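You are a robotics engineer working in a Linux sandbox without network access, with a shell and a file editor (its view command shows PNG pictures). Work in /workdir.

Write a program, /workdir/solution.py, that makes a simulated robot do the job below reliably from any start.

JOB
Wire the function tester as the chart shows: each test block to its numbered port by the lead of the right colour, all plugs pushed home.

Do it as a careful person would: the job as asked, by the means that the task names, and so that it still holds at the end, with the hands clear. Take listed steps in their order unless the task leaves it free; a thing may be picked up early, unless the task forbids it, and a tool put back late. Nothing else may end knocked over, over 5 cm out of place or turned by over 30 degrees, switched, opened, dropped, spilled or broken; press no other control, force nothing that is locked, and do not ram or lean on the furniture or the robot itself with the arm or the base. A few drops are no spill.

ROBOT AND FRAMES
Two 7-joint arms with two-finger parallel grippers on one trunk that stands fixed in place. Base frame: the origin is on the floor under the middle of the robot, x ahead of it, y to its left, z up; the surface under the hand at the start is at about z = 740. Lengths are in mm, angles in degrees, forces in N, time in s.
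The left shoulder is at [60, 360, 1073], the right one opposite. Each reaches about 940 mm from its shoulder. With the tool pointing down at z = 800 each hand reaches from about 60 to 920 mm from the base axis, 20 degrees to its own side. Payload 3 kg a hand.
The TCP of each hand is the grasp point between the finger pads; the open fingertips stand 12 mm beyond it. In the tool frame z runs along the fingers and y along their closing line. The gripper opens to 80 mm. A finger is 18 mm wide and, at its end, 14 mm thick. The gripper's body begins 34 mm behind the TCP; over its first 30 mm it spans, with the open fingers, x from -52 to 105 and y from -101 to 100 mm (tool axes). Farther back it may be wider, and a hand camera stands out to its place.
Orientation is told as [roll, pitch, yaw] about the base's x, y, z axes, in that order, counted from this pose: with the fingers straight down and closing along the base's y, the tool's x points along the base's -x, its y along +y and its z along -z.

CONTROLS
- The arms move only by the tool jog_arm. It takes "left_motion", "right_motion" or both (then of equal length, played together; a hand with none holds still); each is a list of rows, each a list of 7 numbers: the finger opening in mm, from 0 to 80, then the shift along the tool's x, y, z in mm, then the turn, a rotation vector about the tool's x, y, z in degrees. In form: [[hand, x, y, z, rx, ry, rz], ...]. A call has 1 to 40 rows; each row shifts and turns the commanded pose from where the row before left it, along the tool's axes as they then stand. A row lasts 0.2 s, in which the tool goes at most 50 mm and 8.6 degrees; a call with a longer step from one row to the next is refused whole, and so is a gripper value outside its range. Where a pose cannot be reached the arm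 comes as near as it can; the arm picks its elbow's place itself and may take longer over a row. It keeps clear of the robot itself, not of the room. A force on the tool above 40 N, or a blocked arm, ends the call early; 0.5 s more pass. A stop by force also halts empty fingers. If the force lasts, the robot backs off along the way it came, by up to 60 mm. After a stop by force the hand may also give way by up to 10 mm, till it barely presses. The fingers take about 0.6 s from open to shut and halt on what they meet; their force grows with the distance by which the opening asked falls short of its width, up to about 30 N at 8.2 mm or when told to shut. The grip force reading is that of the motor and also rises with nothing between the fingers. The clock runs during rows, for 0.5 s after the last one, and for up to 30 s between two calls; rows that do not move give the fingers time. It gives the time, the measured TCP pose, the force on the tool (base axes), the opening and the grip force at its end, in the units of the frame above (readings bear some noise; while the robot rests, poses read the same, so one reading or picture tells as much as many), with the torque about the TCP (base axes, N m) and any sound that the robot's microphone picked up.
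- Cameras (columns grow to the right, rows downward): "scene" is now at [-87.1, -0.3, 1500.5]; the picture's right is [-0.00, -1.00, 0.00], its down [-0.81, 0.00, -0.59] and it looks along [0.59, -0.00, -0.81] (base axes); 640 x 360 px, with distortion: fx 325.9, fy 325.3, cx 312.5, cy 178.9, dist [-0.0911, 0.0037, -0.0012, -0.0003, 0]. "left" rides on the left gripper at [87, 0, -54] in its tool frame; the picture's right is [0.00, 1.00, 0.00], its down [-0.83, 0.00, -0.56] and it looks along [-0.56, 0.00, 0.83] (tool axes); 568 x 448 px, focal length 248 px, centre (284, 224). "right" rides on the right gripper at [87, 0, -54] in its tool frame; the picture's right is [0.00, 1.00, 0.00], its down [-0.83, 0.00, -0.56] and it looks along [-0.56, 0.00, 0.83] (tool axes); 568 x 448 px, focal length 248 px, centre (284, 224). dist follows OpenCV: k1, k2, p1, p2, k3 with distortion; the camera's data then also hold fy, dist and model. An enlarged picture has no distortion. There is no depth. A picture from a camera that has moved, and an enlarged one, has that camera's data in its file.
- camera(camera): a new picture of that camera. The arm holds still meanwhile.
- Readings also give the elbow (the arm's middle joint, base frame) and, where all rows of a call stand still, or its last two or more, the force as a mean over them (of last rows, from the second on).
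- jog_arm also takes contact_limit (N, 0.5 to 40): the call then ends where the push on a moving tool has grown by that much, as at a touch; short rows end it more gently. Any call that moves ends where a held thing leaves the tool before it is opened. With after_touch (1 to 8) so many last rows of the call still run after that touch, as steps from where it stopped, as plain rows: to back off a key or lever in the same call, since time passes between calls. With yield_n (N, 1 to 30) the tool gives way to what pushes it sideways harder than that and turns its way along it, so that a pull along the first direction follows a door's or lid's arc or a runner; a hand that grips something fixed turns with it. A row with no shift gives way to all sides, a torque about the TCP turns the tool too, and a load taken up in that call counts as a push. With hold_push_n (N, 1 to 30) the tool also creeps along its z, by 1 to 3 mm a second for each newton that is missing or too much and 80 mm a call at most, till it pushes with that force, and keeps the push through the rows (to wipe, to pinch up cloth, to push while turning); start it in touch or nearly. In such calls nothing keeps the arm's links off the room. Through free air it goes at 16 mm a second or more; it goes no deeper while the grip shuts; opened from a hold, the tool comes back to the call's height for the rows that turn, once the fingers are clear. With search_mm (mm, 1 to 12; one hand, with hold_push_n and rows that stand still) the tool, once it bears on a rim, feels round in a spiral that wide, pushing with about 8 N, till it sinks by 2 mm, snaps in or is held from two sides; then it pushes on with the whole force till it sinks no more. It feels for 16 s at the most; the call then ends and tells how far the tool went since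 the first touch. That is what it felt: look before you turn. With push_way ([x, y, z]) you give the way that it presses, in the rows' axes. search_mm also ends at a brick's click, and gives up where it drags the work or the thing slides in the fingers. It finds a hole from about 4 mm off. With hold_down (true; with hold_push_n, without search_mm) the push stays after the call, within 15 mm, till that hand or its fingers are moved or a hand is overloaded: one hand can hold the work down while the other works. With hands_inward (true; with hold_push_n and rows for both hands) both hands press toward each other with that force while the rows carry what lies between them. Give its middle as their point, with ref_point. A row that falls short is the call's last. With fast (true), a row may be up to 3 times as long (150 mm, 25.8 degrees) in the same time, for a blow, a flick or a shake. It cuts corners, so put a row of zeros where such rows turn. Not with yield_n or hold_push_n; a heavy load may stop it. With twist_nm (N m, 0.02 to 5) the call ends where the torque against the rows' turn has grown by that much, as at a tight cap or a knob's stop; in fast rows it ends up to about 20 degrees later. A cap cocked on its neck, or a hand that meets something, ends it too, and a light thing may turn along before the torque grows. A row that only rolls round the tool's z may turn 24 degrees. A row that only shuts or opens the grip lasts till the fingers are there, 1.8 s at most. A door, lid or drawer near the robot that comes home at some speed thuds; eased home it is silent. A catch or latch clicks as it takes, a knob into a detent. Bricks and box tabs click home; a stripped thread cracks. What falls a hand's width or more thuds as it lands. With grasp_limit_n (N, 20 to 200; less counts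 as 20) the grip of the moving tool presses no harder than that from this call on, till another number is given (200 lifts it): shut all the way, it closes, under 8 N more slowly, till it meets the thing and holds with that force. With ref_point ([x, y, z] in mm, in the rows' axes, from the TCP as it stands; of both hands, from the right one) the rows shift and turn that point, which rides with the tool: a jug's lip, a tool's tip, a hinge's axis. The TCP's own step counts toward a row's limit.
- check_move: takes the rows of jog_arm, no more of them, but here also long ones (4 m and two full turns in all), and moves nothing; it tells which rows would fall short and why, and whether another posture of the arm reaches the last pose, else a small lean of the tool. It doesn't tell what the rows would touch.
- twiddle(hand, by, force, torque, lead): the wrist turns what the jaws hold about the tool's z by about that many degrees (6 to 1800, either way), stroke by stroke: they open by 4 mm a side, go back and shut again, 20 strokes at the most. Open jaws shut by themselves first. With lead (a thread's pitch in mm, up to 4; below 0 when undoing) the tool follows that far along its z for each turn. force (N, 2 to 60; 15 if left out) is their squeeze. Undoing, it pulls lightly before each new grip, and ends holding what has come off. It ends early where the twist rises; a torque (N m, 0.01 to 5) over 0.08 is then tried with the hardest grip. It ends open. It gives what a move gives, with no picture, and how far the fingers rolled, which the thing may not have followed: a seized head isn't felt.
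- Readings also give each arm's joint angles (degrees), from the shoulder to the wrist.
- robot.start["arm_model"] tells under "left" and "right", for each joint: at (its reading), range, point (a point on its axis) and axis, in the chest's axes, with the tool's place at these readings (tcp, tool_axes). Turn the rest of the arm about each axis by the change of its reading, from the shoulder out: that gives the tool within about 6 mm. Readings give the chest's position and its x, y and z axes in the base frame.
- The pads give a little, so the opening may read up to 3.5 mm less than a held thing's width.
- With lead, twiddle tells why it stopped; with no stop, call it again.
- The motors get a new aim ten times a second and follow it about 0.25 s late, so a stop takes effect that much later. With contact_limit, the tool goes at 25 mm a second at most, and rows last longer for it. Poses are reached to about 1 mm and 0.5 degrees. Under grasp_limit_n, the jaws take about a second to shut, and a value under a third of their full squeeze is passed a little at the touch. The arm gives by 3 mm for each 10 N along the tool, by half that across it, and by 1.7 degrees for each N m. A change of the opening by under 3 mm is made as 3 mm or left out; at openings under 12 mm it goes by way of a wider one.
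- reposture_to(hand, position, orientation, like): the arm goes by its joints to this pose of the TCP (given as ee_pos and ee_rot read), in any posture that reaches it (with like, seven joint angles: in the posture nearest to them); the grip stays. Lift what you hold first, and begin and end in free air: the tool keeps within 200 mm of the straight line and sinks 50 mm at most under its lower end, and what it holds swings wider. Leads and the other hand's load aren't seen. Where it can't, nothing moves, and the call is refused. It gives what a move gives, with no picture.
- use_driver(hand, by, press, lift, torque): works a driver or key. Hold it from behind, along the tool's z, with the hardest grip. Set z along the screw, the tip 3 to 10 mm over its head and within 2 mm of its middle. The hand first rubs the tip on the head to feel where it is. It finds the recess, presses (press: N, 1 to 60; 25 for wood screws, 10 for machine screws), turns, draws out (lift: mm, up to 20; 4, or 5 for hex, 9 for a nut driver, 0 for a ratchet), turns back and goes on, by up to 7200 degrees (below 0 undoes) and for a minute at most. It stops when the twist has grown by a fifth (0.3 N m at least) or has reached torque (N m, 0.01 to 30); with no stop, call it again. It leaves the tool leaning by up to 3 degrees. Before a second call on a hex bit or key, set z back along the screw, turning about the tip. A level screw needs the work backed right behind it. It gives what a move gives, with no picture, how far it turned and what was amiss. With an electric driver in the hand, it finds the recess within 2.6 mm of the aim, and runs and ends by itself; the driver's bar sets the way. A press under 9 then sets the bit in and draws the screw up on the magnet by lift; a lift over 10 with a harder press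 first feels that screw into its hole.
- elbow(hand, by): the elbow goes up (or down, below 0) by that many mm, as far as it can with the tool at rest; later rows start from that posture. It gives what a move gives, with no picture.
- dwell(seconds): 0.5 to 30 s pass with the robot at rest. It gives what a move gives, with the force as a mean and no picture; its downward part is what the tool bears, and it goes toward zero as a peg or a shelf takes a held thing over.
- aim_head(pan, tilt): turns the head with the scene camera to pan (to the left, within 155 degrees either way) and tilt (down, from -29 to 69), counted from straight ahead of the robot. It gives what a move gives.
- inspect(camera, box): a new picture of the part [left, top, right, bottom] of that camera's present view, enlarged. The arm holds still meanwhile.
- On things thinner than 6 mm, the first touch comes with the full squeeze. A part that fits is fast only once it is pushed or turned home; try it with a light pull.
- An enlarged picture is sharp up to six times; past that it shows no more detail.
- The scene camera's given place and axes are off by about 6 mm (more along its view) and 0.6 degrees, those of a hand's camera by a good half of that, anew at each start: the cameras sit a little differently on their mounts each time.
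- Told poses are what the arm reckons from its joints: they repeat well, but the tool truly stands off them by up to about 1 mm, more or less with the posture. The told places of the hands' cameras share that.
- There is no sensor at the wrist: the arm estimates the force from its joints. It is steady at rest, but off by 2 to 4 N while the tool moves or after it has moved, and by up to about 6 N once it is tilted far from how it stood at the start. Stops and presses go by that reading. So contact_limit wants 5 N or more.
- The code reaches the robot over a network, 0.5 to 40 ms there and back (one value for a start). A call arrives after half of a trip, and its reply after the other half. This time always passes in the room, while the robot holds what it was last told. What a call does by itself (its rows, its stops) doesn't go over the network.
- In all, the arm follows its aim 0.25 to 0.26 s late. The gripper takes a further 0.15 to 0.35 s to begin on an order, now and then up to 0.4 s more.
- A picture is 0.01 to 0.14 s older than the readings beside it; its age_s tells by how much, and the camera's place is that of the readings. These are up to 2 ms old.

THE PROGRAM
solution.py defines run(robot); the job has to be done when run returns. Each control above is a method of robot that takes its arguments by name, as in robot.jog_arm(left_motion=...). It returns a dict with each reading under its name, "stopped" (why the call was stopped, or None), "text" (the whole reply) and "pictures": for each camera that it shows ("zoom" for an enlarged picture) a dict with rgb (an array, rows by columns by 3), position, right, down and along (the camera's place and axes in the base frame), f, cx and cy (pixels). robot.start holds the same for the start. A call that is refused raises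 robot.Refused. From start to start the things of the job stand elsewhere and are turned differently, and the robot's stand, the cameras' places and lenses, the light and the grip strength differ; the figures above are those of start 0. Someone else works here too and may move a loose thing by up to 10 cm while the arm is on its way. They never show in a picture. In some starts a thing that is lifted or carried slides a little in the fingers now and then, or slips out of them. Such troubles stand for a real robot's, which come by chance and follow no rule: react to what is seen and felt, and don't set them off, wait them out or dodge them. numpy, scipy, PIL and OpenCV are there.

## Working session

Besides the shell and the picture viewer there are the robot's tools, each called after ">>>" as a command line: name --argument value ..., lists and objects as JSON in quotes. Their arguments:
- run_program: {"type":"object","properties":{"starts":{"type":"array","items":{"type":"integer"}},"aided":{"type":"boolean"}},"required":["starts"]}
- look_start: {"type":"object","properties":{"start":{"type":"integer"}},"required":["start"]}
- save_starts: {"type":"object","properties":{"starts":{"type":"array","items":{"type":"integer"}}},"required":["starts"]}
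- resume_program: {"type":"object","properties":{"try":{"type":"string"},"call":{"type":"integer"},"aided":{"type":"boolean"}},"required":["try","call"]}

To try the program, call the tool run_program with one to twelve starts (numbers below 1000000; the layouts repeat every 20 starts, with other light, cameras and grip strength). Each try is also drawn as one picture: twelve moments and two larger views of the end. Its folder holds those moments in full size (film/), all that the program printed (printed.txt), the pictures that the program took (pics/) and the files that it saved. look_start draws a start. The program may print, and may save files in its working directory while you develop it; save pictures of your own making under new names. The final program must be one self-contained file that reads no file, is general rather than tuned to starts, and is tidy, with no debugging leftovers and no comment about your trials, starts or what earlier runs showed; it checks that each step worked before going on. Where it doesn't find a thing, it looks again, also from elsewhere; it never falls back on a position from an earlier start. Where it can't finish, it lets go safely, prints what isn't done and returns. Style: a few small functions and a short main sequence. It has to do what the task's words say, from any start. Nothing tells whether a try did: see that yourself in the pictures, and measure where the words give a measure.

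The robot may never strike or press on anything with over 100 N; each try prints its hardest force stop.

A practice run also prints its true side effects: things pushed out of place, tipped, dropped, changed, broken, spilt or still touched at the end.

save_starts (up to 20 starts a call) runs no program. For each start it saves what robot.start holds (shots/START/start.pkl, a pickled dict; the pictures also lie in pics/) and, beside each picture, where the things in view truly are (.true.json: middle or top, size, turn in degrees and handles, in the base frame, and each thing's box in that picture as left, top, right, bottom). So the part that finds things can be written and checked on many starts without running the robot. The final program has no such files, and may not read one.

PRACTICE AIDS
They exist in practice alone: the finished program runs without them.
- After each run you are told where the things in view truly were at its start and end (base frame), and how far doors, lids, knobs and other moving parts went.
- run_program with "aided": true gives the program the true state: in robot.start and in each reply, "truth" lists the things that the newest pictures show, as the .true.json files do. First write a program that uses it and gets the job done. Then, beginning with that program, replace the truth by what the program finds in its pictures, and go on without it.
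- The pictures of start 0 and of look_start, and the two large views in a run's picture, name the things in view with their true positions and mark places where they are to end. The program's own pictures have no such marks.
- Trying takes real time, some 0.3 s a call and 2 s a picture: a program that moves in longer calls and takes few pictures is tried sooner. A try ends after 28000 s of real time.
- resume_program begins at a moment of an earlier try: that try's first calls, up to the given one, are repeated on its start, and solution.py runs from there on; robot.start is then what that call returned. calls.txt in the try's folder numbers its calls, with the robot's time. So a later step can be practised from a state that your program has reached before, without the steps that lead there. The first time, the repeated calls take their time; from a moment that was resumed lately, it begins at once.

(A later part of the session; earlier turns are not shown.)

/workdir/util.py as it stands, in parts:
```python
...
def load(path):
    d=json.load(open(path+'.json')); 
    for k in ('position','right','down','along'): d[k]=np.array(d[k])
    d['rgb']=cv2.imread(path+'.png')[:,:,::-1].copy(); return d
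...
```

```bash
cd /workdir && ls && cat mk.sh && wc -l src/* && cat src/10_head.py src/20_pictures.py
```

```text
base.py
fake.py
mk.sh
pics
runs
sheet.py
shots
solution.py
src
start0
surv
t_read.py
t_v.py
tmp
util.py
x_cal.py
#!/bin/bash
# mk.sh [main file]: build solution.py from the parts
cd /workdir; cat src/[1-8]*.py ${1:-src/90_main.py} > solution.py; python3 -c "import ast;ast.parse(open('solution.py').read())"
   50 src/10_head.py
   99 src/20_pictures.py
  133 src/30_reading.py
  109 src/40_hand.py
   62 src/50_calibrate.py
  453 total
"""Wire the function tester as its chart shows.

The head camera reads the chart and the labels, the hand cameras measure the sockets. Then, looking
anew before every step, the robot lays out plugs that it cannot grip where they lie, and carries the
others to their sockets, pushes them home and tries each with a light pull.

Lengths are in mm, angles in degrees, all in the base frame. A heading is a direction seen from above.
"""
from dataclasses import dataclass

import cv2
import numpy as np
from scipy import ndimage
from scipy.optimize import least_squares, linear_sum_assignment
from scipy.spatial.transform import Rotation

UP = np.array([0.0, 0.0, 1.0])
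TABLE = 740.0
SOCKET_HEIGHT, FIXTURE_HEIGHT = 40.0, 102.0
BODY, THICK, PIN, BOOT, CORD = 27.0, 15.0, 10.0, 11.0, 5.0
HUES = {'red': 0, 'yellow': 48, 'green': 135, 'blue': 218}
COLOURS = [*HUES, 'white']
SIDES = {'left': 1, 'right': -1}


class Failed(Exception):
    """A step did not work."""


def unit(heading):
    return np.array([np.cos(np.radians(heading)), np.sin(np.radians(heading)), 0.0])


def heading_of(way):
    return float(np.degrees(np.arctan2(way[1], way[0])))


def wrap(angle):
    return (angle + 180.0) % 360.0 - 180.0


def at_height(point, height):
    return np.array([point[0], point[1], TABLE + height])


def apart(a, b):
    """Distance seen from above."""
    return np.linalg.norm((np.asarray(a) - b)[..., :2], axis=-1)


# ---------------------------------------------------------------- pictures

class Picture:
    """A picture with its camera's pose, put right by the error of the camera's mount."""

    def __init__(self, data, error):
        axes = np.column_stack([data['right'], data['down'], data['along']])
        self.data, self.rgb = data, data['rgb']
        self.position = data['position'] + axes @ error[:3]
        self.axes = axes @ Rotation.from_rotvec(error[3:], degrees=True).as_matrix()

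    def project(self, points):
        seen = (np.asarray(points) - self.position) @ self.axes
        x, y = np.moveaxis(seen[..., :2] / np.maximum(seen[..., 2:], 1.0), -1, 0)
        if 'dist' in self.data:
            r2 = np.minimum(x * x + y * y, 2.0)
            k = 1 + self.data['dist'][0] * r2 + self.data['dist'][1] * r2 * r2
            x, y = k * x, k * y
        f = self.data['f']
        return np.stack([self.data['cx'] + f * x, self.data['cy'] + self.data.get('fy', f) * y], -1)

    def sample(self, points):
        """The colours at a grid of points, and which of the points are in view."""
        pixels = (self.project(points) - 0.5).astype(np.float32)
        inside = ((pixels >= 0) & (pixels <= np.array(self.rgb.shape[1::-1]) - 1)).all(-1)
        return cv2.remap(self.rgb, pixels, None, cv2.INTER_LINEAR).astype(np.float32), inside


class Sheet:
    """A rectangle in space, as a grid with one point every `step` mm."""

    def __init__(self, middle, right, down, size, step):
        self.axes, self.step = np.array([right, down]), step
        self.origin = middle - np.array(size) / 2 @ self.axes
        self.points = self.place(np.stack(np.meshgrid(*[np.arange(int(s / step)) for s in size]), -1))

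    def place(self, pixels):
        return self.origin + np.asarray(pixels) * self.step @ self.axes

    def pixel(self, points):
        return (np.asarray(points) - self.origin) @ self.axes.T / self.step


def plan_sheet(middle, size, step):
    """A level sheet, as the robot sees it from above."""
    return Sheet(middle, [0, -1.0, 0], [-1.0, 0, 0], size, step)


class Camera:
    def __init__(self, robot, name):
        self.robot, self.name, self.error = robot, name, np.zeros(6)
        self.whole = None

    def look(self):
        self.whole = Picture(self.robot.camera(camera=self.name)['pictures'][self.name], self.error)
        return self.whole

    def zoom(self, points):
        """An enlarged picture of those points; the camera has not moved since look()."""
        pixels = self.whole.project(np.reshape(points, (-1, 3)))
        full = np.array(self.whole.rgb.shape[1::-1])
        low, high = pixels.min(0) - 4, pixels.max(0) + 4
        size = full * np.clip(((high - low) / full).max(), 1 / 6, 1)
        corner = np.clip((low + high - size) / 2, 0, full - size)
        box = [int(v) for v in (*corner, *(corner + size))]
        return Picture(self.robot.inspect(camera=self.name, box=box)['pictures']['zoom'], self.error)

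    def scan(self, sheet, tiles):
        """The sheet's colours, put together from so many enlarged pictures side by side."""
        parts = np.array_split(sheet.points, tiles, axis=1)
        return np.hstack([self.zoom(part[::4, ::4]).sample(part)[0] for part in parts])


def colour_labels(rgb, grey):
    """For each pixel the index of its lead colour, or -1; `grey` is the colour of the ground."""
    hue, saturation, value = cv2.split(cv2.cvtColor((rgb / grey).astype(np.float32), cv2.COLOR_RGB2HSV))
    labels = np.full(hue.shape, -1)
    for index, middle in enumerate(HUES.values()):
        labels[(abs(wrap(hue - middle)) < 22) & (saturation > 0.4) & (value > 0.35)] = index
    return labels


def dark_dots(rgb, step):
    """Pixels and contrasts of the socket-sized dark dots that lie on light ground."""
    grey = cv2.GaussianBlur(rgb.mean(-1), (0, 0), 0.8 / step)
    ring = np.zeros((2 * round(6.5 / step) + 1,) * 2, np.uint8)
    cv2.circle(ring, (len(ring) // 2,) * 2, len(ring) // 2, 1)
    ground = cv2.erode(grey, ring)
    contrast = (ground - grey) / (ground + 10)
    peaks = (contrast > 0.3) & (contrast == ndimage.maximum_filter(contrast, len(ring)))
    half, dots = len(ring) // 2, []
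    for v, u in np.argwhere(peaks[half:-half, half:-half]) + half:
        patch = grey[v - half:v + half + 1, u - half:u + half + 1]
        dark = np.clip(ground[v, u] - 0.3 * (ground[v, u] - grey[v, u]) - patch, 0, None)
        dv, du = ndimage.center_of_mass(dark * ndimage.binary_fill_holes(ring))
        dots.append([u - half + du, v - half + dv, contrast[v, u]])
    return np.reshape(dots, (-1, 3))
```

```bash
cd /workdir && cat src/30_reading.py src/40_hand.py src/50_calibrate.py x_cal.py
```

```text
# ---------------------------------------------------------------- the fixture and the chart

class Wall:
    """The plane of the front faces of the tester and the blocks, with the sockets from left to right."""

    def __init__(self, sockets):
        self.sockets, self.middle = sockets, sockets.mean(0)
        slope = np.polyfit(sockets[:, 1], sockets[:, 0], 1)[0]
        self.heading = -float(np.degrees(np.arctan(slope)))
        self.inward, self.right = unit(self.heading), unit(self.heading - 90)

    def gap(self, points):
        """How far the points lie in front of the wall."""
        return (self.middle - points) @ self.inward

    def sheet(self, middle, size, step):
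        return Sheet(middle, self.right, -UP, size, step)


def find_wall(head):
    """The wall, from the straight row of ten socket holes."""
    sheet = plan_sheet(at_height([600, 30], SOCKET_HEIGHT), (1140, 360), 1.0)
    dots = dark_dots(head.scan(sheet, 3), sheet.step)
    rows = []
    for slope in np.arange(-0.25, 0.25, 0.003):
        level = dots[:, 1] - slope * dots[:, 0]
        rows += [dots[abs(level - own) < 3] for own in level]
    row = max(rows, key=lambda dots: dots[:, 2].sum(), default=dots)
    if len(row) < 2 * len(COLOURS):
        raise Failed('the row of sockets is not in sight')
    row = row[np.argsort(-row[:, 2])[:2 * len(COLOURS)]]
    return Wall(sheet.place(row[np.argsort(row[:, 0]), :2]))


def glyphs(ink):
    """The writing in a patch (ink high, ground low), cropped and scaled so that it can be compared."""
    ink = cv2.resize(ink, None, fx=3, fy=3, interpolation=cv2.INTER_CUBIC)
    ink = ink - np.percentile(ink, 30)
    parts, count = ndimage.label(ink > 0.5 * np.percentile(ink, 98))
    if count == 0:
        raise Failed('a label cannot be read')
    areas = np.bincount(parts.ravel())[1:]
    x, y, w, h = cv2.boundingRect(np.isin(parts, 1 + np.flatnonzero(areas > 0.1 * areas.max())).astype(np.uint8))
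    crop = cv2.resize(ink[y:y + h, x:x + w], (64, 24), interpolation=cv2.INTER_AREA)
    crop = cv2.GaussianBlur(crop, (0, 0), 1.0).ravel()
    return (crop - crop.mean()) / np.linalg.norm(crop - crop.mean())


def read_labels(head, wall):
    """The writing over each socket: {socket: name} of the blocks and {socket: digit} of the ports."""
    sheet = wall.sheet(wall.middle + 12 * UP, (apart(wall.sockets[0], wall.sockets[-1]) + 160, 70), 0.5)
    grey = head.scan(sheet, 3).mean(-1)
    names, digits = {}, {}
    for socket, (u, v) in enumerate(np.round(sheet.pixel(wall.sockets)).astype(int)):
        plate, beside = (grey[v, [u - d, u + d]].mean() for d in (22, 52))
        if beside < 0.6 * plate:
            names[socket] = glyphs(grey[v - 70:v - 30, u - 70:u + 70])
        else:
            digits[socket] = glyphs(-grey[v - 69:v - 14, u - 30:u + 30])
    return names, digits


def chart_tags(grey):
    """The corners of the chart's dark name tags, from the top row down."""
    light = grey > 0.5 * cv2.dilate(grey, np.ones((41, 41)))
    dark = cv2.morphologyEx(np.uint8(~light), cv2.MORPH_CLOSE, np.ones((3, 3)))
    dark = cv2.morphologyEx(np.uint8(ndimage.binary_fill_holes(dark)), cv2.MORPH_OPEN, np.ones((21, 21)))
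    tags = []
    for outline in cv2.findContours(dark, cv2.RETR_EXTERNAL, cv2.CHAIN_APPROX_NONE)[0]:
        points = outline[:, 0].astype(np.float32)
        corners = points[[np.argmax(points @ way) for way in ([-1, -1], [1, -1], [1, 1], [-1, 1])]]
        width, height = apart(corners[1], corners[0]), apart(corners[3], corners[0])
        x, y, w, h = cv2.boundingRect(outline)
        written = light[y + h // 3:y + h - h // 3, x + w // 8:x + w - w // 8].mean() > 0.12
        if written and 2 * height < width < min(3.6 * height, 200) and cv2.contourArea(outline) > 0.9 * width * height:
            tags.append(corners)
    columns = [[tag for tag in tags if abs(tag[0, 0] - own[0, 0]) < 50] for own in tags]
    return sorted(max(columns, key=len, default=[]), key=lambda tag: tag[0, 1])


def read_chart(head, wall):
    """The chart's rows as (block name, lead colour, port digit)."""
    back = 0.45 * wall.inward + np.sqrt(1 - 0.45 ** 2) * UP
    sheet = Sheet(wall.middle + 240 * wall.inward + 120 * UP, wall.right, -back, (840, 420), 0.8)
    rgb = head.scan(sheet, 2)
    tags = chart_tags(rgb.mean(-1))
    if len(tags) != len(COLOURS):
        raise Failed('the chart is not in sight')
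    box = np.float32([[0, 0], [110, 0], [110, 40], [0, 40]])
    slope = np.mean([(tag[1] + tag[2] - tag[0] - tag[3]) / 2 for tag in tags], 0)
    rows = []
    for tag in tags:
        down = (tag[2] + tag[3] - tag[0] - tag[1]) / 2
        even = tag.mean(0) + (box / box[2] - 0.5) @ np.float32([slope, down])
        warp = cv2.getAffineTransform(even[:3].astype(np.float32), box[:3] + np.float32([0, 10]))
        rows.append(read_row(cv2.warpAffine(rgb, warp, (520, 60), borderMode=cv2.BORDER_REPLICATE)))
    return rows


def read_row(rgb):
    """One straightened row of the chart; its tag fills columns 0 to 110 and rows 10 to 50."""
    grey = rgb.mean(-1)
    paper = np.percentile(rgb[:, 120:380].reshape(-1, 3), 70, axis=0)
    line = np.bincount(colour_labels(rgb[15:52, 120:180], paper).ravel() + 1, minlength=len(COLOURS))[1:]
    colour = COLOURS[line.argmax()] if line.max() > 150 else 'white'
    ink = rgb.max(-1) < 0.55 * paper.max()
    ink[:, :330] = False
    marks = [(x + w // 2, y + h // 2) for x, y, w, h, _ in cv2.connectedComponentsWithStats(ink.astype(np.uint8))[2][1:]
             if 18 < h < 40 and w < 30 and abs(y + h / 2 - 30) < 14]
    if not marks:
        raise Failed('a port number on the chart cannot be read')
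    u, v = min(marks)
    return glyphs(grey[12:48, 3:107]), colour, glyphs(-grey[max(v - 19, 0):v + 20, u - 16:u + 17])


def match(written, labels):
    """For each piece of writing, the socket whose label looks the same."""
    likeness = np.array(written) @ np.array(list(labels.values())).T
    rows, columns = linear_sum_assignment(likeness, maximize=True)
    if len(rows) < len(written) or likeness[rows, columns].min() < 0.5:
        raise Failed('the chart does not agree with the labels')
    return [list(labels)[column] for column in columns]


def read_wiring(head, wall):
    """For each lead colour its two sockets, the left one first."""
    names, colours, digits = zip(*read_chart(head, wall))
    blocks, ports = read_labels(head, wall)
    if sorted(colours) != sorted(COLOURS) or len(blocks) != len(ports):
        raise Failed('the chart does not agree with the bench')
    return {colour: sorted(ends) for colour, *ends in zip(colours, match(names, blocks), match(digits, ports))}


# ---------------------------------------------------------------- the hands

@dataclass
class Pose:
    """A place of the TCP. The hand's camera side faces `heading` and is raised by `lean`."""
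    point: np.ndarray
    heading: float
    lean: float

    @property
    def axes(self):
        ahead, c, s = unit(self.heading), np.cos(np.radians(self.lean)), np.sin(np.radians(self.lean))
        return np.column_stack([c * ahead + s * UP, unit(self.heading - 90), s * ahead - c * UP])

    def shifted(self, by):
        return Pose(self.point + by, self.heading, self.lean)

    def at_height(self, height):
        return Pose(at_height(self.point, height), self.heading, self.lean)

    def toward(self, other, share):
        return Pose(*(a + share * (b - a) for a, b in zip(vars(self).values(), vars(other).values())))


class Hand:
    LENS = np.array([87.0, 0.0, -54.0])

    def __init__(self, robot, side):
        self.robot, self.side, self.sign = robot, side, SIDES[side]
        self.camera = Camera(robot, side)
        self.shoulder = np.array([60.0, 360.0 * self.sign, 1073.0])
        self.home = Pose(np.array([380.0, 540.0 * self.sign, 1060.0]), 180.0 * self.sign, 0.0)
        self.pose, self.opening, self.rest_posture = self.home, 80.0, None
        self.read(robot.start)

    def read(self, reply):
        self.reply = reply
        self.width, self.force = reply[f'{self.side}_width'], np.array(reply[f'{self.side}_wrist_force'])
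        self.joints = np.array(reply[f'{self.side}_joint angles'])
        turn = Rotation.from_euler('xyz', reply[f'{self.side}_ee_rot'], degrees=True)
        self.axes = turn.as_matrix() @ np.diag([-1.0, 1.0, -1.0])
        heading = self.pose.heading + wrap(heading_of(self.axes[:, 0]) - self.pose.heading)
        self.pose = Pose(np.array(reply[f'{self.side}_ee_pos']), heading, np.degrees(np.arcsin(self.axes[2, 0])))
        return reply

    def route(self, poses, step, turn):
        """The rows that lead through the poses, each with the pose that it ends in."""
        last, point, axes = self.pose, self.pose.point, self.axes
        for goal in poses:
            swing = np.hypot(goal.heading - last.heading, goal.lean - last.lean)
            tip = np.degrees(Rotation.from_matrix(axes.T @ last.axes).magnitude())
            count = int(max(np.linalg.norm(goal.point - last.point) / step, (swing + tip) / turn)) + 1
            for i in range(1, count + 1):
                pose = last.toward(goal, i / count)
                lag = Rotation.from_matrix(last.axes.T @ self.axes).as_rotvec() * (last is self.pose)
                aim = pose.axes @ Rotation.from_rotvec(lag * (1 - i / count)).as_matrix()
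                twist = Rotation.from_matrix(axes.T @ aim).as_rotvec(degrees=True)
                yield [self.opening, *map(float, axes.T @ (pose.point - point)), *map(float, twist)], pose
                point, axes = pose.point, aim
            last = goal

    def jog(self, rows, **options):
        return self.read(self.robot.jog_arm(**{f'{self.side}_motion': rows}, **options))

    def move(self, *poses, step=40.0, **options):
        """Go through the poses; tells whether the hand got to the last one."""
        route = list(self.route(poses, step, 8.0))
        for first in range(0, len(route), 18):
            rows, ends = zip(*route[first:first + 18])
            self.pose = ends[len(ends) // 2]
            if self.jog(list(rows), **options)['stopped']:
                return False
        return np.linalg.norm(self.pose.point - poses[-1].point) < 5 and abs(self.pose.heading - poses[-1].heading) < 4

    def go(self, *poses, **options):
        if not self.move(*poses, **options):
            raise Failed(f'the {self.side} hand did not get where it was sent')

    def settle(self, pose):
        """Take out what is left of the way to a pose close by."""
        for _ in range(2):
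            if np.linalg.norm(self.pose.point - pose.point) > 0.7:
                self.move(pose)

    def still(self, rows):
        return [[self.opening] + [0.0] * 6] * rows

    def grip(self, opening):
        self.opening = float(opening)
        self.jog(self.still(3))

    def viewpoint(self, lens, heading, lean):
        """The pose that puts the camera at `lens`."""
        pose = Pose(lens, heading, lean)
        return pose.shifted(-pose.axes @ self.LENS)

    def park(self):
        """Up and out to the side, into the posture from which every errand starts."""
        if self.pose.point[2] < TABLE + 140:
            self.move(self.pose.at_height(150))
        arrived = self.move(self.home)
        if self.rest_posture is None:
            self.rest_posture = self.joints
        elif not arrived or abs(self.joints - self.rest_posture).max() > 25:
            self.pose = self.home
            self.read(self.robot.reposture_to(hand=self.side, position=self.home.point.tolist(),
                                              orientation=[0, 0, 0], like=self.rest_posture.tolist()))


# ---------------------------------------------------------------- calibration

def socket_pictures(hand, wall, blocks, ports):
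    """Pictures of the sockets on the hand's side: straight on first, then with the hand turned."""
    tester = wall.sockets[ports].mean(0)
    outer = wall.sockets[[s for s in blocks if (wall.sockets[s, 1] - tester[1]) * hand.sign > 0] or ports].mean(0)
    views = [(outer, 120, 0, 190, 180, 0), ((outer + tester) / 2, 120, 0, 190, 180, 0), (tester, 120, 0, 190, 180, 0),
             (tester, 170, 0, 140, 180, -20), (tester, 110, 110, 190, 90, 0), (tester, 60, 0, 200, 0, 20)]
    pictures = []
    for aim, gap, aside, height, heading, lean in views:
        lens = at_height(aim - gap * wall.inward - aside * hand.sign * wall.right, height)
        if hand.move(hand.viewpoint(lens, heading * hand.sign, lean)):
            pictures.append((hand.camera, hand.camera.look().data))
    hand.park()
    return pictures


def sightings(camera, data, wall, tolerance):
    """Where the picture shows the sockets, as (camera, picture data, socket, pixel)."""
    picture = Picture(data, camera.error)
    found = []
    for socket, place in enumerate(wall.sockets):
        sheet = wall.sheet(place, (2 * tolerance + 20,) * 2, 0.4)
        rgb, inside = picture.sample(sheet.points)
        dots = dark_dots(rgb, sheet.step) if inside.mean() > 0.9 else []
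        if len(dots) == 1:
            found.append((camera, data, socket, picture.project(sheet.place(dots[0, :2]))))
    return found


def adjust(wall, cameras, seen):
    """Fit the sockets' places and the errors of the cameras' mounts to the sightings."""
    spread = np.array([[6.0] * 3 + [0.6] * 3 if camera.name == 'scene' else [3.0] * 3 + [0.35] * 3 for camera in cameras])

    def misfit(x):
        errors, sockets = x[:spread.size].reshape(-1, 6), x[spread.size:].reshape(-1, 3)
        misses = [(errors / spread).ravel(), (sockets - wall.sockets).ravel() / 20]
        for camera, data, socket, pixel in seen:
            picture = Picture(data, errors[cameras.index(camera)])
            scale = np.linalg.norm(sockets[socket] - picture.position) / data['f']
            misses.append((picture.project(sockets[socket]) - pixel) * scale / 0.5)
        return np.concatenate(misses)

    x = least_squares(misfit, np.r_[np.zeros(spread.size), wall.sockets.ravel()], loss='soft_l1', f_scale=2).x
    for camera, error in zip(cameras, x[:spread.size].reshape(-1, 6)):
        camera.error = error
    return Wall(x[spread.size:].reshape(-1, 3))


def calibrate(head, hands, wall, blocks, ports):
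    """The wall as all three cameras see it together; their mounts are put right on the way."""
    cameras = [head] + [hand.camera for hand in hands]
    from_head = [(head, head.whole.data, socket, head.whole.project(place)) for socket, place in enumerate(wall.sockets)]
    pictures = [socket_pictures(hand, wall, blocks, ports) for hand in hands]
    for count, tolerance in ((3, 18), (None, 9)):
        seen = [s for own in pictures for view in own[:count] for s in sightings(*view, wall, tolerance)]
        wall = adjust(wall, cameras, from_head + seen)
    if len({socket for _, _, socket, _ in seen}) < len(wall.sockets):
        raise Failed('the hands did not see every socket')
    return wall


def run(robot):
    import pickle
    np.set_printoptions(precision=2, suppress=True, linewidth=200)
    log = open('log.txt', 'w')
    hands = [Hand(robot, s) for s in SIDES]
    for h in hands: h.park()
    robot.aim_head(pan=0, tilt=47)
    head = Camera(robot, 'scene'); head.look()
    wall = find_wall(head)
    wiring = read_wiring(head, wall)
    blocks, ports = [0, 1, 2, 8, 9], [3, 4, 5, 6, 7]
    oa = adjust
    def adj(wall, cameras, seen):
        w = oa(wall, cameras, seen)
        res = [np.linalg.norm(Picture(d, c.error).project(w.sockets[s]) - p) for c, d, s, p in seen]
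        print(len(seen), np.array(res), [c.error for c in cameras], w.sockets, file=log)
        return w
    globals()['adjust'] = adj
    wall = calibrate(head, hands, wall, blocks, ports)
    print(wiring, wall.heading, wall.sockets[1], wall.sockets[:, 2].round(1), wall.gap(wall.sockets).round(1), [h.camera.error for h in hands], head.error)
    head.look()
    sheet = plan_sheet(at_height(wall.middle - 150 * wall.inward, 7.5), (1320, 400), 1.0)
    rgb = head.scan(sheet, 4)
    pickle.dump(dict(rgb=rgb.astype(np.uint8), sockets=wall.sockets, eye=head.whole.position, truth=robot.start.get('truth')), open('plan.pkl', 'wb'))
```

```bash
cd /workdir && for s in 3 10; do cat runs/011_start$s/log.txt; done; ls runs/011_start3/pics; cat fake.py; cat util.py; cat sheet.py
```

```text
28 [0.02 0.06 0.09 0.07 0.11 0.1  2.65 0.04 0.13 0.04 0.06 0.23 0.11 0.24 0.1  0.04 0.2  0.11 0.14 0.31 1.06 0.41 0.22 0.12 0.17 0.22 1.83 0.38] [array([-8.47,  2.49,  6.17,  0.84,  0.51,  0.25]), array([-1.13,  0.14, -3.25,  0.05,  0.53, -0.21]), array([-0.93, -2.33,  0.1 ,  0.45,  0.33, -0.1 ])] [[ 516.82  398.87  785.43]
 [ 525.52  309.92  775.13]
 [ 525.71  215.    774.71]
 [ 524.93  109.95  775.41]
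 [ 525.36   64.96  774.96]
 [ 519.5    19.77  781.63]
 [ 493.45  -16.48  810.84]
 [ 524.02  -69.85  776.37]
 [ 524.43 -195.26  776.1 ]
 [ 518.43 -307.59  782.87]]
69 [0.05 0.03 0.06 0.1  0.15 0.1  3.37 0.07 0.1  0.04 0.16 0.24 0.29 0.33 0.11 0.39 0.39 0.08 0.16 0.35 0.31 0.49 0.59 0.4  0.78 0.42 0.36 0.51 0.64 0.62 0.45 0.33 0.45 0.32 0.41 0.25 0.95 0.76 0.9
 2.04 0.71 0.29 0.32 0.19 0.14 1.58 0.37 0.4  0.19 0.5  0.77 0.72 0.73 3.85 0.55 0.56 0.24 0.18 0.25 0.12 0.35 0.27 0.23 7.13 0.81 1.21 0.87 0.75 1.11] [array([-3.97,  2.94,  4.58,  0.87,  0.32,  0.29]), array([-1.57, -0.01, -7.27,  0.1 ,  0.18, -0.23]), array([-0.04, -4.19, -2.74,  0.11, -0.04,  0.13])] [[ 516.55  398.48  785.98]
 [ 523.29  308.22  777.89]
 [ 522.77  213.17  778.32]
 [ 522.75  108.33  778.23]
 [ 522.42   63.32  778.63]
 [ 522.27   18.46  778.67]
 [ 487.59  -15.92  817.88]
 [ 522.25  -71.36  778.37]
 [ 521.93 -196.11  778.69]
 [ 521.47 -310.69  778.72]]
29 [0.05 0.   0.   0.04 0.1  0.06 0.07 0.03 0.06 0.05 0.16 0.54 0.03 0.17 0.27 0.42 0.1  0.07 0.2  0.12 0.18 0.26 0.44 0.14 0.48 0.36 0.21 0.11 0.2 ] [array([ 0.78,  0.44,  2.77, -0.02,  0.03, -0.66]), array([ 0.81,  1.6 ,  1.03, -0.06,  0.04, -0.06]), array([-0.35, -1.44, -3.37,  0.05, -0.15, -0.54])] [[ 580.55  412.04  763.8 ]
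 [ 569.39  309.88  776.6 ]
 [ 568.99  214.75  777.52]
 [ 570.24  109.89  776.54]
 [ 571.9    65.42  774.61]
 [ 571.65   20.05  775.06]
 [ 571.34  -25.19  775.64]
 [ 570.78  -70.11  776.67]
 [ 571.11 -194.91  777.1 ]
 [ 571.38 -309.94  777.32]]
73 [0.05 0.09 0.03 0.07 0.08 0.07 0.05 0.05 0.11 0.08 0.17 0.54 0.74 0.31 0.24 0.29 0.27 0.23 0.17 1.51 0.95 1.05 1.05 1.12 1.32 0.52 0.62 0.49 0.57 0.67 0.74 0.54 0.19 0.22 0.3  0.23 1.43 1.33 0.97
 0.77 0.64 0.49 0.35 0.13 0.64 0.67 0.68 0.75 0.34 0.09 1.06 0.9  1.06 1.04 1.02 1.21 1.53 0.67 0.16 0.06 0.31 0.47 0.12 0.26 0.06 0.03 0.11 0.4  0.75 0.51 0.62 0.72 1.02] [array([ 4.01, -0.25,  3.51,  0.08, -0.13, -0.69]), array([-0.62,  2.68, -1.32, -0.16,  0.25, -0.25]), array([-1.7 , -0.48, -4.52, -0.38,  0.25, -0.58])] [[ 576.37  408.47  771.49]
 [ 570.68  309.27  778.77]
 [ 570.6   214.25  778.96]
 [ 570.72  109.23  779.18]
 [ 571.04   64.26  779.18]
 [ 571.1    19.38  779.33]
 [ 571.22  -25.42  779.43]
 [ 571.15  -70.07  779.87]
 [ 572.48 -194.74  779.2 ]
 [ 574.05 -310.26  778.3 ]]
000_left.json
000_left.png
000_right.json
000_right.png
000_scene.json
000_scene.png
005_scene.json
005_scene.png
006_zoom.json
006_zoom.png
007_zoom.json
007_zoom.png
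008_zoom.json
008_zoom.png
009_zoom.json
009_zoom.png
010_zoom.json
010_zoom.png
011_zoom.json
011_zoom.png
012_zoom.json
012_zoom.png
013_zoom.json
013_zoom.png
015_left.json
015_left.png
017_left.json
017_left.png
020_left.json
020_left.png
022_left.json
022_left.png
024_left.json
024_left.png
027_left.json
027_left.png
033_right.json
033_right.png
036_right.json
036_right.png
038_right.json
038_right.png
040_right.json
040_right.png
043_right.json
043_right.png
045_right.json
045_right.png
050_scene.json
050_scene.png
051_zoom.json
051_zoom.png
052_zoom.json
052_zoom.png
053_zoom.json
053_zoom.png
054_zoom.json
054_zoom.png
import glob, numpy as np, cv2, types
from util import load
def module(parts=None):
    src=''.join(open(f).read() for f in sorted(glob.glob('/workdir/src/*.py')) if parts is None or f.split('/')[-1][:2] in parts)
    open('/workdir/tmp/mod.py','w').write(src)
    import importlib.util, sys
    spec=importlib.util.spec_from_file_location('mod','/workdir/tmp/mod.py'); m=importlib.util.module_from_spec(spec); sys.modules['mod']=m; spec.loader.exec_module(m); return m
class Fake:
    def __init__(s,n):
        s.full=load(f'/workdir/surv/{n}/005_scene'); s.tiles=[load(f[:-4]) for f in sorted(glob.glob(f'/workdir/surv/{n}/*zoom.png'))]
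    def camera(s,camera): return {'pictures':{'scene':s.full}}
    def inspect(s,camera,box):
        F=s.full; c=np.array([[[box[0],box[1]],[box[2],box[3]],[box[0],box[3]],[box[2],box[1]]]],float)
        K=np.array([[F['f'],0,F['cx']],[0,F['fy'],F['cy']],[0,0,1]]); n=cv2.undistortPoints(c,K,np.array(F['dist'],float))[:,0]
        lo,hi=n.min(0),n.max(0); f=min(640/(hi[0]-lo[0]),360/(hi[1]-lo[1])); d={k:F[k] for k in('position','right','down','along')}; d.update(f=f,cx=-lo[0]*f,cy=-lo[1]*f)
        u,v=np.meshgrid(np.arange(640)+.5,np.arange(360)+.5); x,y=(u-d['cx'])/f,(v-d['cy'])/f
        out=np.zeros((360,640,3),np.uint8)
        for t in s.tiles:
            mu,mv=(x*t['f']+t['cx']-.5).astype('f'),(y*t['f']+t['cy']-.5).astype('f'); h,w=t['rgb'].shape[:2]
            ok=(mu>0)&(mu<w-1)&(mv>0)&(mv<h-1); out[ok]=cv2.remap(t['rgb'],mu,mv,cv2.INTER_CUBIC)[ok]
        d['rgb']=out; return {'pictures':{'zoom':d}}
import json, numpy as np, cv2, glob, pickle
def load(path):
    d=json.load(open(path+'.json')); 
    for k in ('position','right','down','along'): d[k]=np.array(d[k])
    d['rgb']=cv2.imread(path+'.png')[:,:,::-1].copy(); return d
def ray(p,u,v):
    x,y=(u-p['cx'])/p['f'],(v-p['cy'])/p.get('fy',p['f'])
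    if 'dist' in p: x,y=cv2.undistortPoints(np.array([[[x,y]]],float),np.eye(3),np.array(p['dist'],float))[0,0]
    d=p['along']+x*p['right']+y*p['down']; return d/np.linalg.norm(d)
def onz(p,u,v,z):
    d=ray(p,u,v); return p['position']+d*(z-p['position'][2])/d[2]
def onx(p,u,v,x):
    d=ray(p,u,v); return p['position']+d*(x-p['position'][0])/d[0]
def tri(obs):
    A=np.zeros((3,3));b=np.zeros(3)
    for p,u,v in obs:
        d=ray(p,u,v);M=np.eye(3)-np.outer(d,d);A+=M;b+=M@p['position']
    return np.linalg.solve(A,b)
import sys, cv2, numpy as np
# usage: sheet.py out cols scale files...
out, cols, sc = sys.argv[1], int(sys.argv[2]), float(sys.argv[3])
ims=[]
for f in sys.argv[4:]:
    im=cv2.imread(f); im=cv2.resize(im,None,fx=sc,fy=sc,interpolation=cv2.INTER_AREA if sc<1 else cv2.INTER_CUBIC)
    cv2.putText(im,f.split('/')[-1][:-4],(4,14),0,0.45,(0,255,255),1); ims.append(im)
h=max(i.shape[0] for i in ims); w=max(i.shape[1] for i in ims)
rows=(len(ims)+cols-1)//cols
S=np.zeros((rows*h,cols*w,3),np.uint8)
for k,i in enumerate(ims): S[k//cols*h:k//cols*h+i.shape[0],k%cols*w:k%cols*w+i.shape[1]]=i
cv2.imwrite(out,S)
```

```bash
cd /workdir && python3 sheet.py tmp/a.png 4 0.7 runs/011_start3/pics/0{15,17,20,22,24,27}_left.png runs/011_start3/pics/0{33,36,38,40,43,45}_right.png && python3 sheet.py tmp/b.png 2 1 runs/011_start3/pics/00{5,6,7,8}_*.png; python3 -c "
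import json
for n in (3,10):
  d=json.load(open(f'shots/{n}/pics/000_scene.true.json'))
  for t in (d if isinstance(d,list) else d.get('things',d)):
    print(t)
  break
"
```

```text
{'name': 'red lead', 'centre': [498.0, -49.0, 743.0], 'corners': [[494.0, 205.0, 747.0], [496.0, -303.0, 747.0], [496.0, -303.0, 747.0], [494.0, 205.0, 747.0]], 'top_z': 747.0, 'box': [227, 171, 409, 182]}
{'name': 'red plug', 'centre': [494.0, 226.0, 747.0], 'size': [15.0, 15.0, 48.0], 'yaw': -89.0, 'tilt': 90, 'foot_top_z': [740.0, 755.0], 'box': [210, 178, 227, 185]}
{'name': 'red plug', 'centre': [496.0, -325.0, 747.0], 'size': [15.0, 15.0, 48.0], 'yaw': -97.0, 'tilt': 90, 'foot_top_z': [740.0, 755.0], 'box': [409, 168, 424, 175]}
{'name': 'blue lead', 'centre': [363.0, 55.0, 743.0], 'corners': [[325.0, 306.0, 747.0], [406.0, -196.0, 747.0], [406.0, -196.0, 747.0], [325.0, 306.0, 747.0]], 'top_z': 747.0, 'box': [179, 200, 376, 239]}
{'name': 'blue plug', 'centre': [321.0, 327.0, 747.0], 'size': [15.0, 15.0, 48.0], 'yaw': -80.0, 'tilt': 90, 'foot_top_z': [740.0, 755.0], 'box': [160, 234, 180, 244]}
{'name': 'blue plug', 'centre': [410.0, -217.0, 747.0], 'size': [15.0, 15.0, 48.0], 'yaw': -75.0, 'tilt': 90, 'foot_top_z': [740.0, 755.0], 'box': [376, 195, 393, 204]}
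{'name': 'yellow lead', 'centre': [445.0, -33.0, 743.0], 'corners': [[441.0, 131.0, 747.0], [446.0, -197.0, 747.0], [446.0, -197.0, 747.0], [441.0, 131.0, 747.0]], 'top_z': 748.0, 'box': [252, 187, 374, 197]}
{'name': 'yellow plug', 'centre': [441.0, 153.0, 747.0], 'size': [15.0, 15.0, 48.0], 'yaw': -99.0, 'tilt': 90, 'foot_top_z': [740.0, 755.0], 'box': [234, 192, 253, 200]}
{'name': 'yellow plug', 'centre': [446.0, -219.0, 747.0], 'size': [15.0, 15.0, 48.0], 'yaw': -77.0, 'tilt': 90, 'foot_top_z': [740.0, 755.0], 'box': [374, 185, 391, 192]}
{'name': 'green lead', 'centre': [336.0, -98.0, 744.0], 'corners': [[326.0, 95.0, 747.0], [356.0, -291.0, 748.0], [356.0, -291.0, 748.0], [326.0, 95.0, 747.0]], 'top_z': 748.0, 'box': [265, 215, 416, 234]}
{'name': 'green plug', 'centre': [326.0, 117.0, 747.0], 'size': [15.0, 15.0, 48.0], 'yaw': -106.0, 'tilt': 90, 'foot_top_z': [740.0, 755.0], 'box': [246, 230, 265, 238]}
{'name': 'green plug', 'centre': [358.0, -313.0, 747.0], 'size': [15.0, 15.0, 48.0], 'yaw': -85.0, 'tilt': 90, 'foot_top_z': [740.0, 755.0], 'box': [415, 210, 433, 219]}
{'name': 'white lead', 'centre': [325.0, 0.0, 743.0], 'corners': [[304.0, -201.0, 747.0], [304.0, -201.0, 747.0], [348.0, 202.0, 747.0], [348.0, 202.0, 747.0]], 'top_z': 748.0, 'box': [222, 227, 385, 241]}
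{'name': 'white plug', 'centre': [350.0, 224.0, 747.0], 'size': [15.0, 15.0, 48.0], 'yaw': -93.0, 'tilt': 90, 'foot_top_z': [740.0, 755.0], 'box': [203, 223, 223, 231]}
{'name': 'white plug', 'centre': [306.0, -223.0, 747.0], 'size': [15.0, 15.0, 48.0], 'yaw': -88.0, 'tilt': 90, 'foot_top_z': [740.0, 755.0], 'box': [384, 230, 403, 239]}
{'name': 'wiring chart', 'centre': [770.0, 103.0, 906.0], 'size': [420.0, 193.0, 331.0], 'yaw': -93.0, 'tilt': 0, 'foot_top_z': [740.0, 1071.0], 'box': [185, 4, 335, 134]}
```

View /workdir/tmp/a.png

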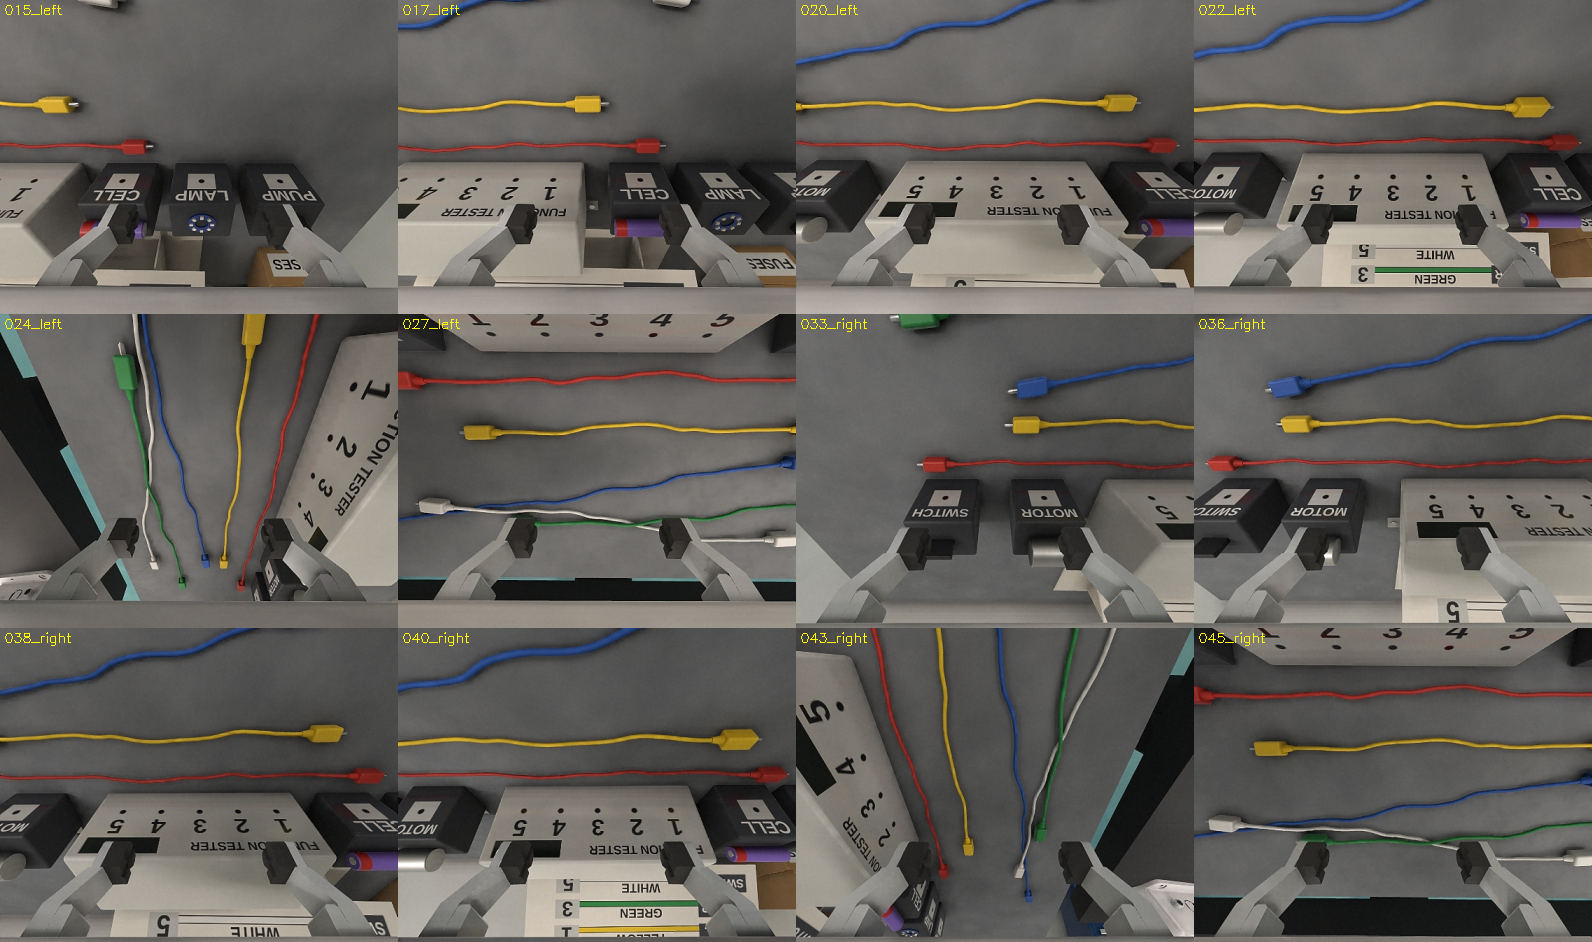

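View /workdir/tmp/b.png

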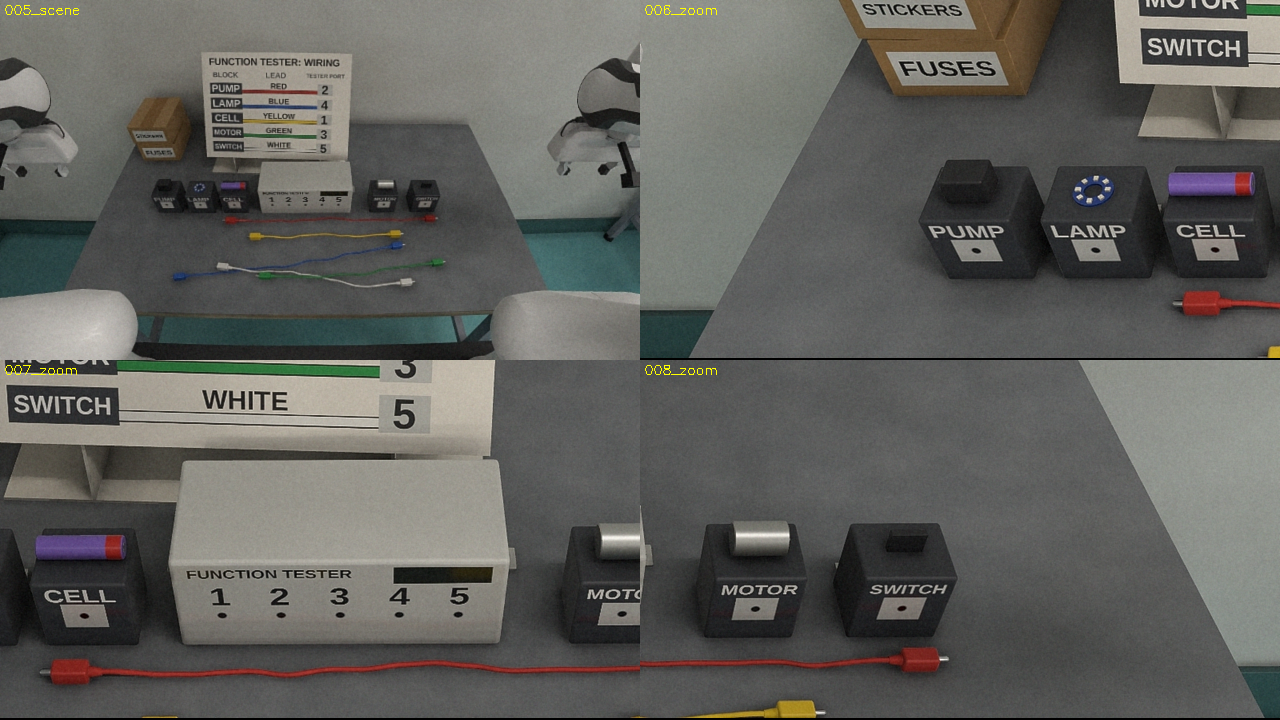

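```bash
cd /workdir && ls shots; python3 -c "
import json,glob,os,numpy as np
for n in sorted(map(int,os.listdir('shots'))):
  d=json.load(open(f'shots/{n}/pics/000_scene.true.json'))
  d=d if isinstance(d,list) else d.get('things',d)
  print(n,[t['foot_top_z'][0] for t in d if 'foot_top_z' in t][:12])
"; ls surv; ls runs
```

```text
0
1
10
11
12
13
14
15
16
17
18
19
2
3
4
5
6
7
8
9
0 [740.0, 740.0, 740.0, 740.0, 740.0, 740.0, 740.0, 740.0, 740.0, 740.0, 740.0]
1 [740.0, 740.0, 740.0, 740.0, 740.0, 740.0, 740.0, 740.0, 740.0, 740.0, 740.0]
2 [740.0, 740.0, 740.0, 740.0, 740.0, 740.0, 740.0, 740.0, 740.0, 740.0, 740.0]
3 [740.0, 740.0, 740.0, 740.0, 740.0, 740.0, 740.0, 740.0, 740.0, 740.0, 740.0]
4 [740.0, 740.0, 740.0, 740.0, 740.0, 740.0, 740.0, 740.0, 740.0, 740.0, 810.0]
5 [740.0, 740.0, 740.0, 740.0, 740.0, 740.0, 740.0, 740.0, 740.0, 740.0]
6 [740.0, 742.0, 740.0, 740.0, 740.0, 740.0, 740.0, 740.0, 740.0, 740.0]
7 [740.0, 740.0, 740.0, 740.0, 740.0, 740.0, 740.0, 740.0, 740.0, 740.0]
8 [740.0, 740.0, 740.0, 740.0, 740.0, 740.0, 740.0, 740.0, 740.0, 740.0]
9 [740.0, 740.0, 740.0, 740.0, 740.0, 740.0, 740.0, 740.0, 740.0, 740.0, 740.0]
10 [740.0, 740.0, 740.0, 740.0, 740.0, 740.0, 740.0, 740.0, 740.0, 740.0, 740.0]
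11 [740.0, 740.0, 740.0, 740.0, 740.0, 740.0, 740.0, 740.0, 740.0, 740.0, 740.0]
12 [740.0, 740.0, 740.0, 740.0, 740.0, 740.0, 740.0, 740.0, 740.0, 740.0, 740.0]
13 [740.0, 740.0, 740.0, 740.0, 740.0, 740.0, 740.0, 740.0, 740.0, 740.0, 740.0]
14 [740.0, 740.0, 740.0, 740.0, 740.0, 740.0, 740.0, 740.0, 740.0, 740.0]
15 [740.0, 740.0, 740.0, 740.0, 740.0, 740.0, 740.0, 740.0, 740.0, 740.0, 740.0]
16 [740.0, 740.0, 740.0, 740.0, 740.0, 740.0, 740.0, 740.0, 740.0, 740.0, 740.0]
17 [740.0, 740.0, 740.0, 740.0, 740.0, 740.0, 740.0, 740.0, 740.0, 740.0]
18 [740.0, 740.0, 740.0, 740.0, 740.0, 740.0, 740.0, 740.0, 740.0, 740.0, 740.0]
19 [740.0, 740.0, 740.0, 740.0, 740.0, 740.0, 740.0, 740.0, 740.0, 740.0, 740.0]
0
1
10
11
12
13
14
15
16
17
18
19
2
3
4
5
6
7
8
9
002_start1
003_start0
004_start0
005_start0
006_start0
007_start0
008_start0
008_start1
008_start2
008_start3
008_start4
008_start5
008_start6
008_start7
008_start8
008_start9
009_start10
009_start11
009_start12
009_start13
009_start14
009_start15
009_start16
009_start17
009_start18
009_start19
009_start8
009_start9
010_start0
011_start0
011_start10
011_start15
011_start3
```

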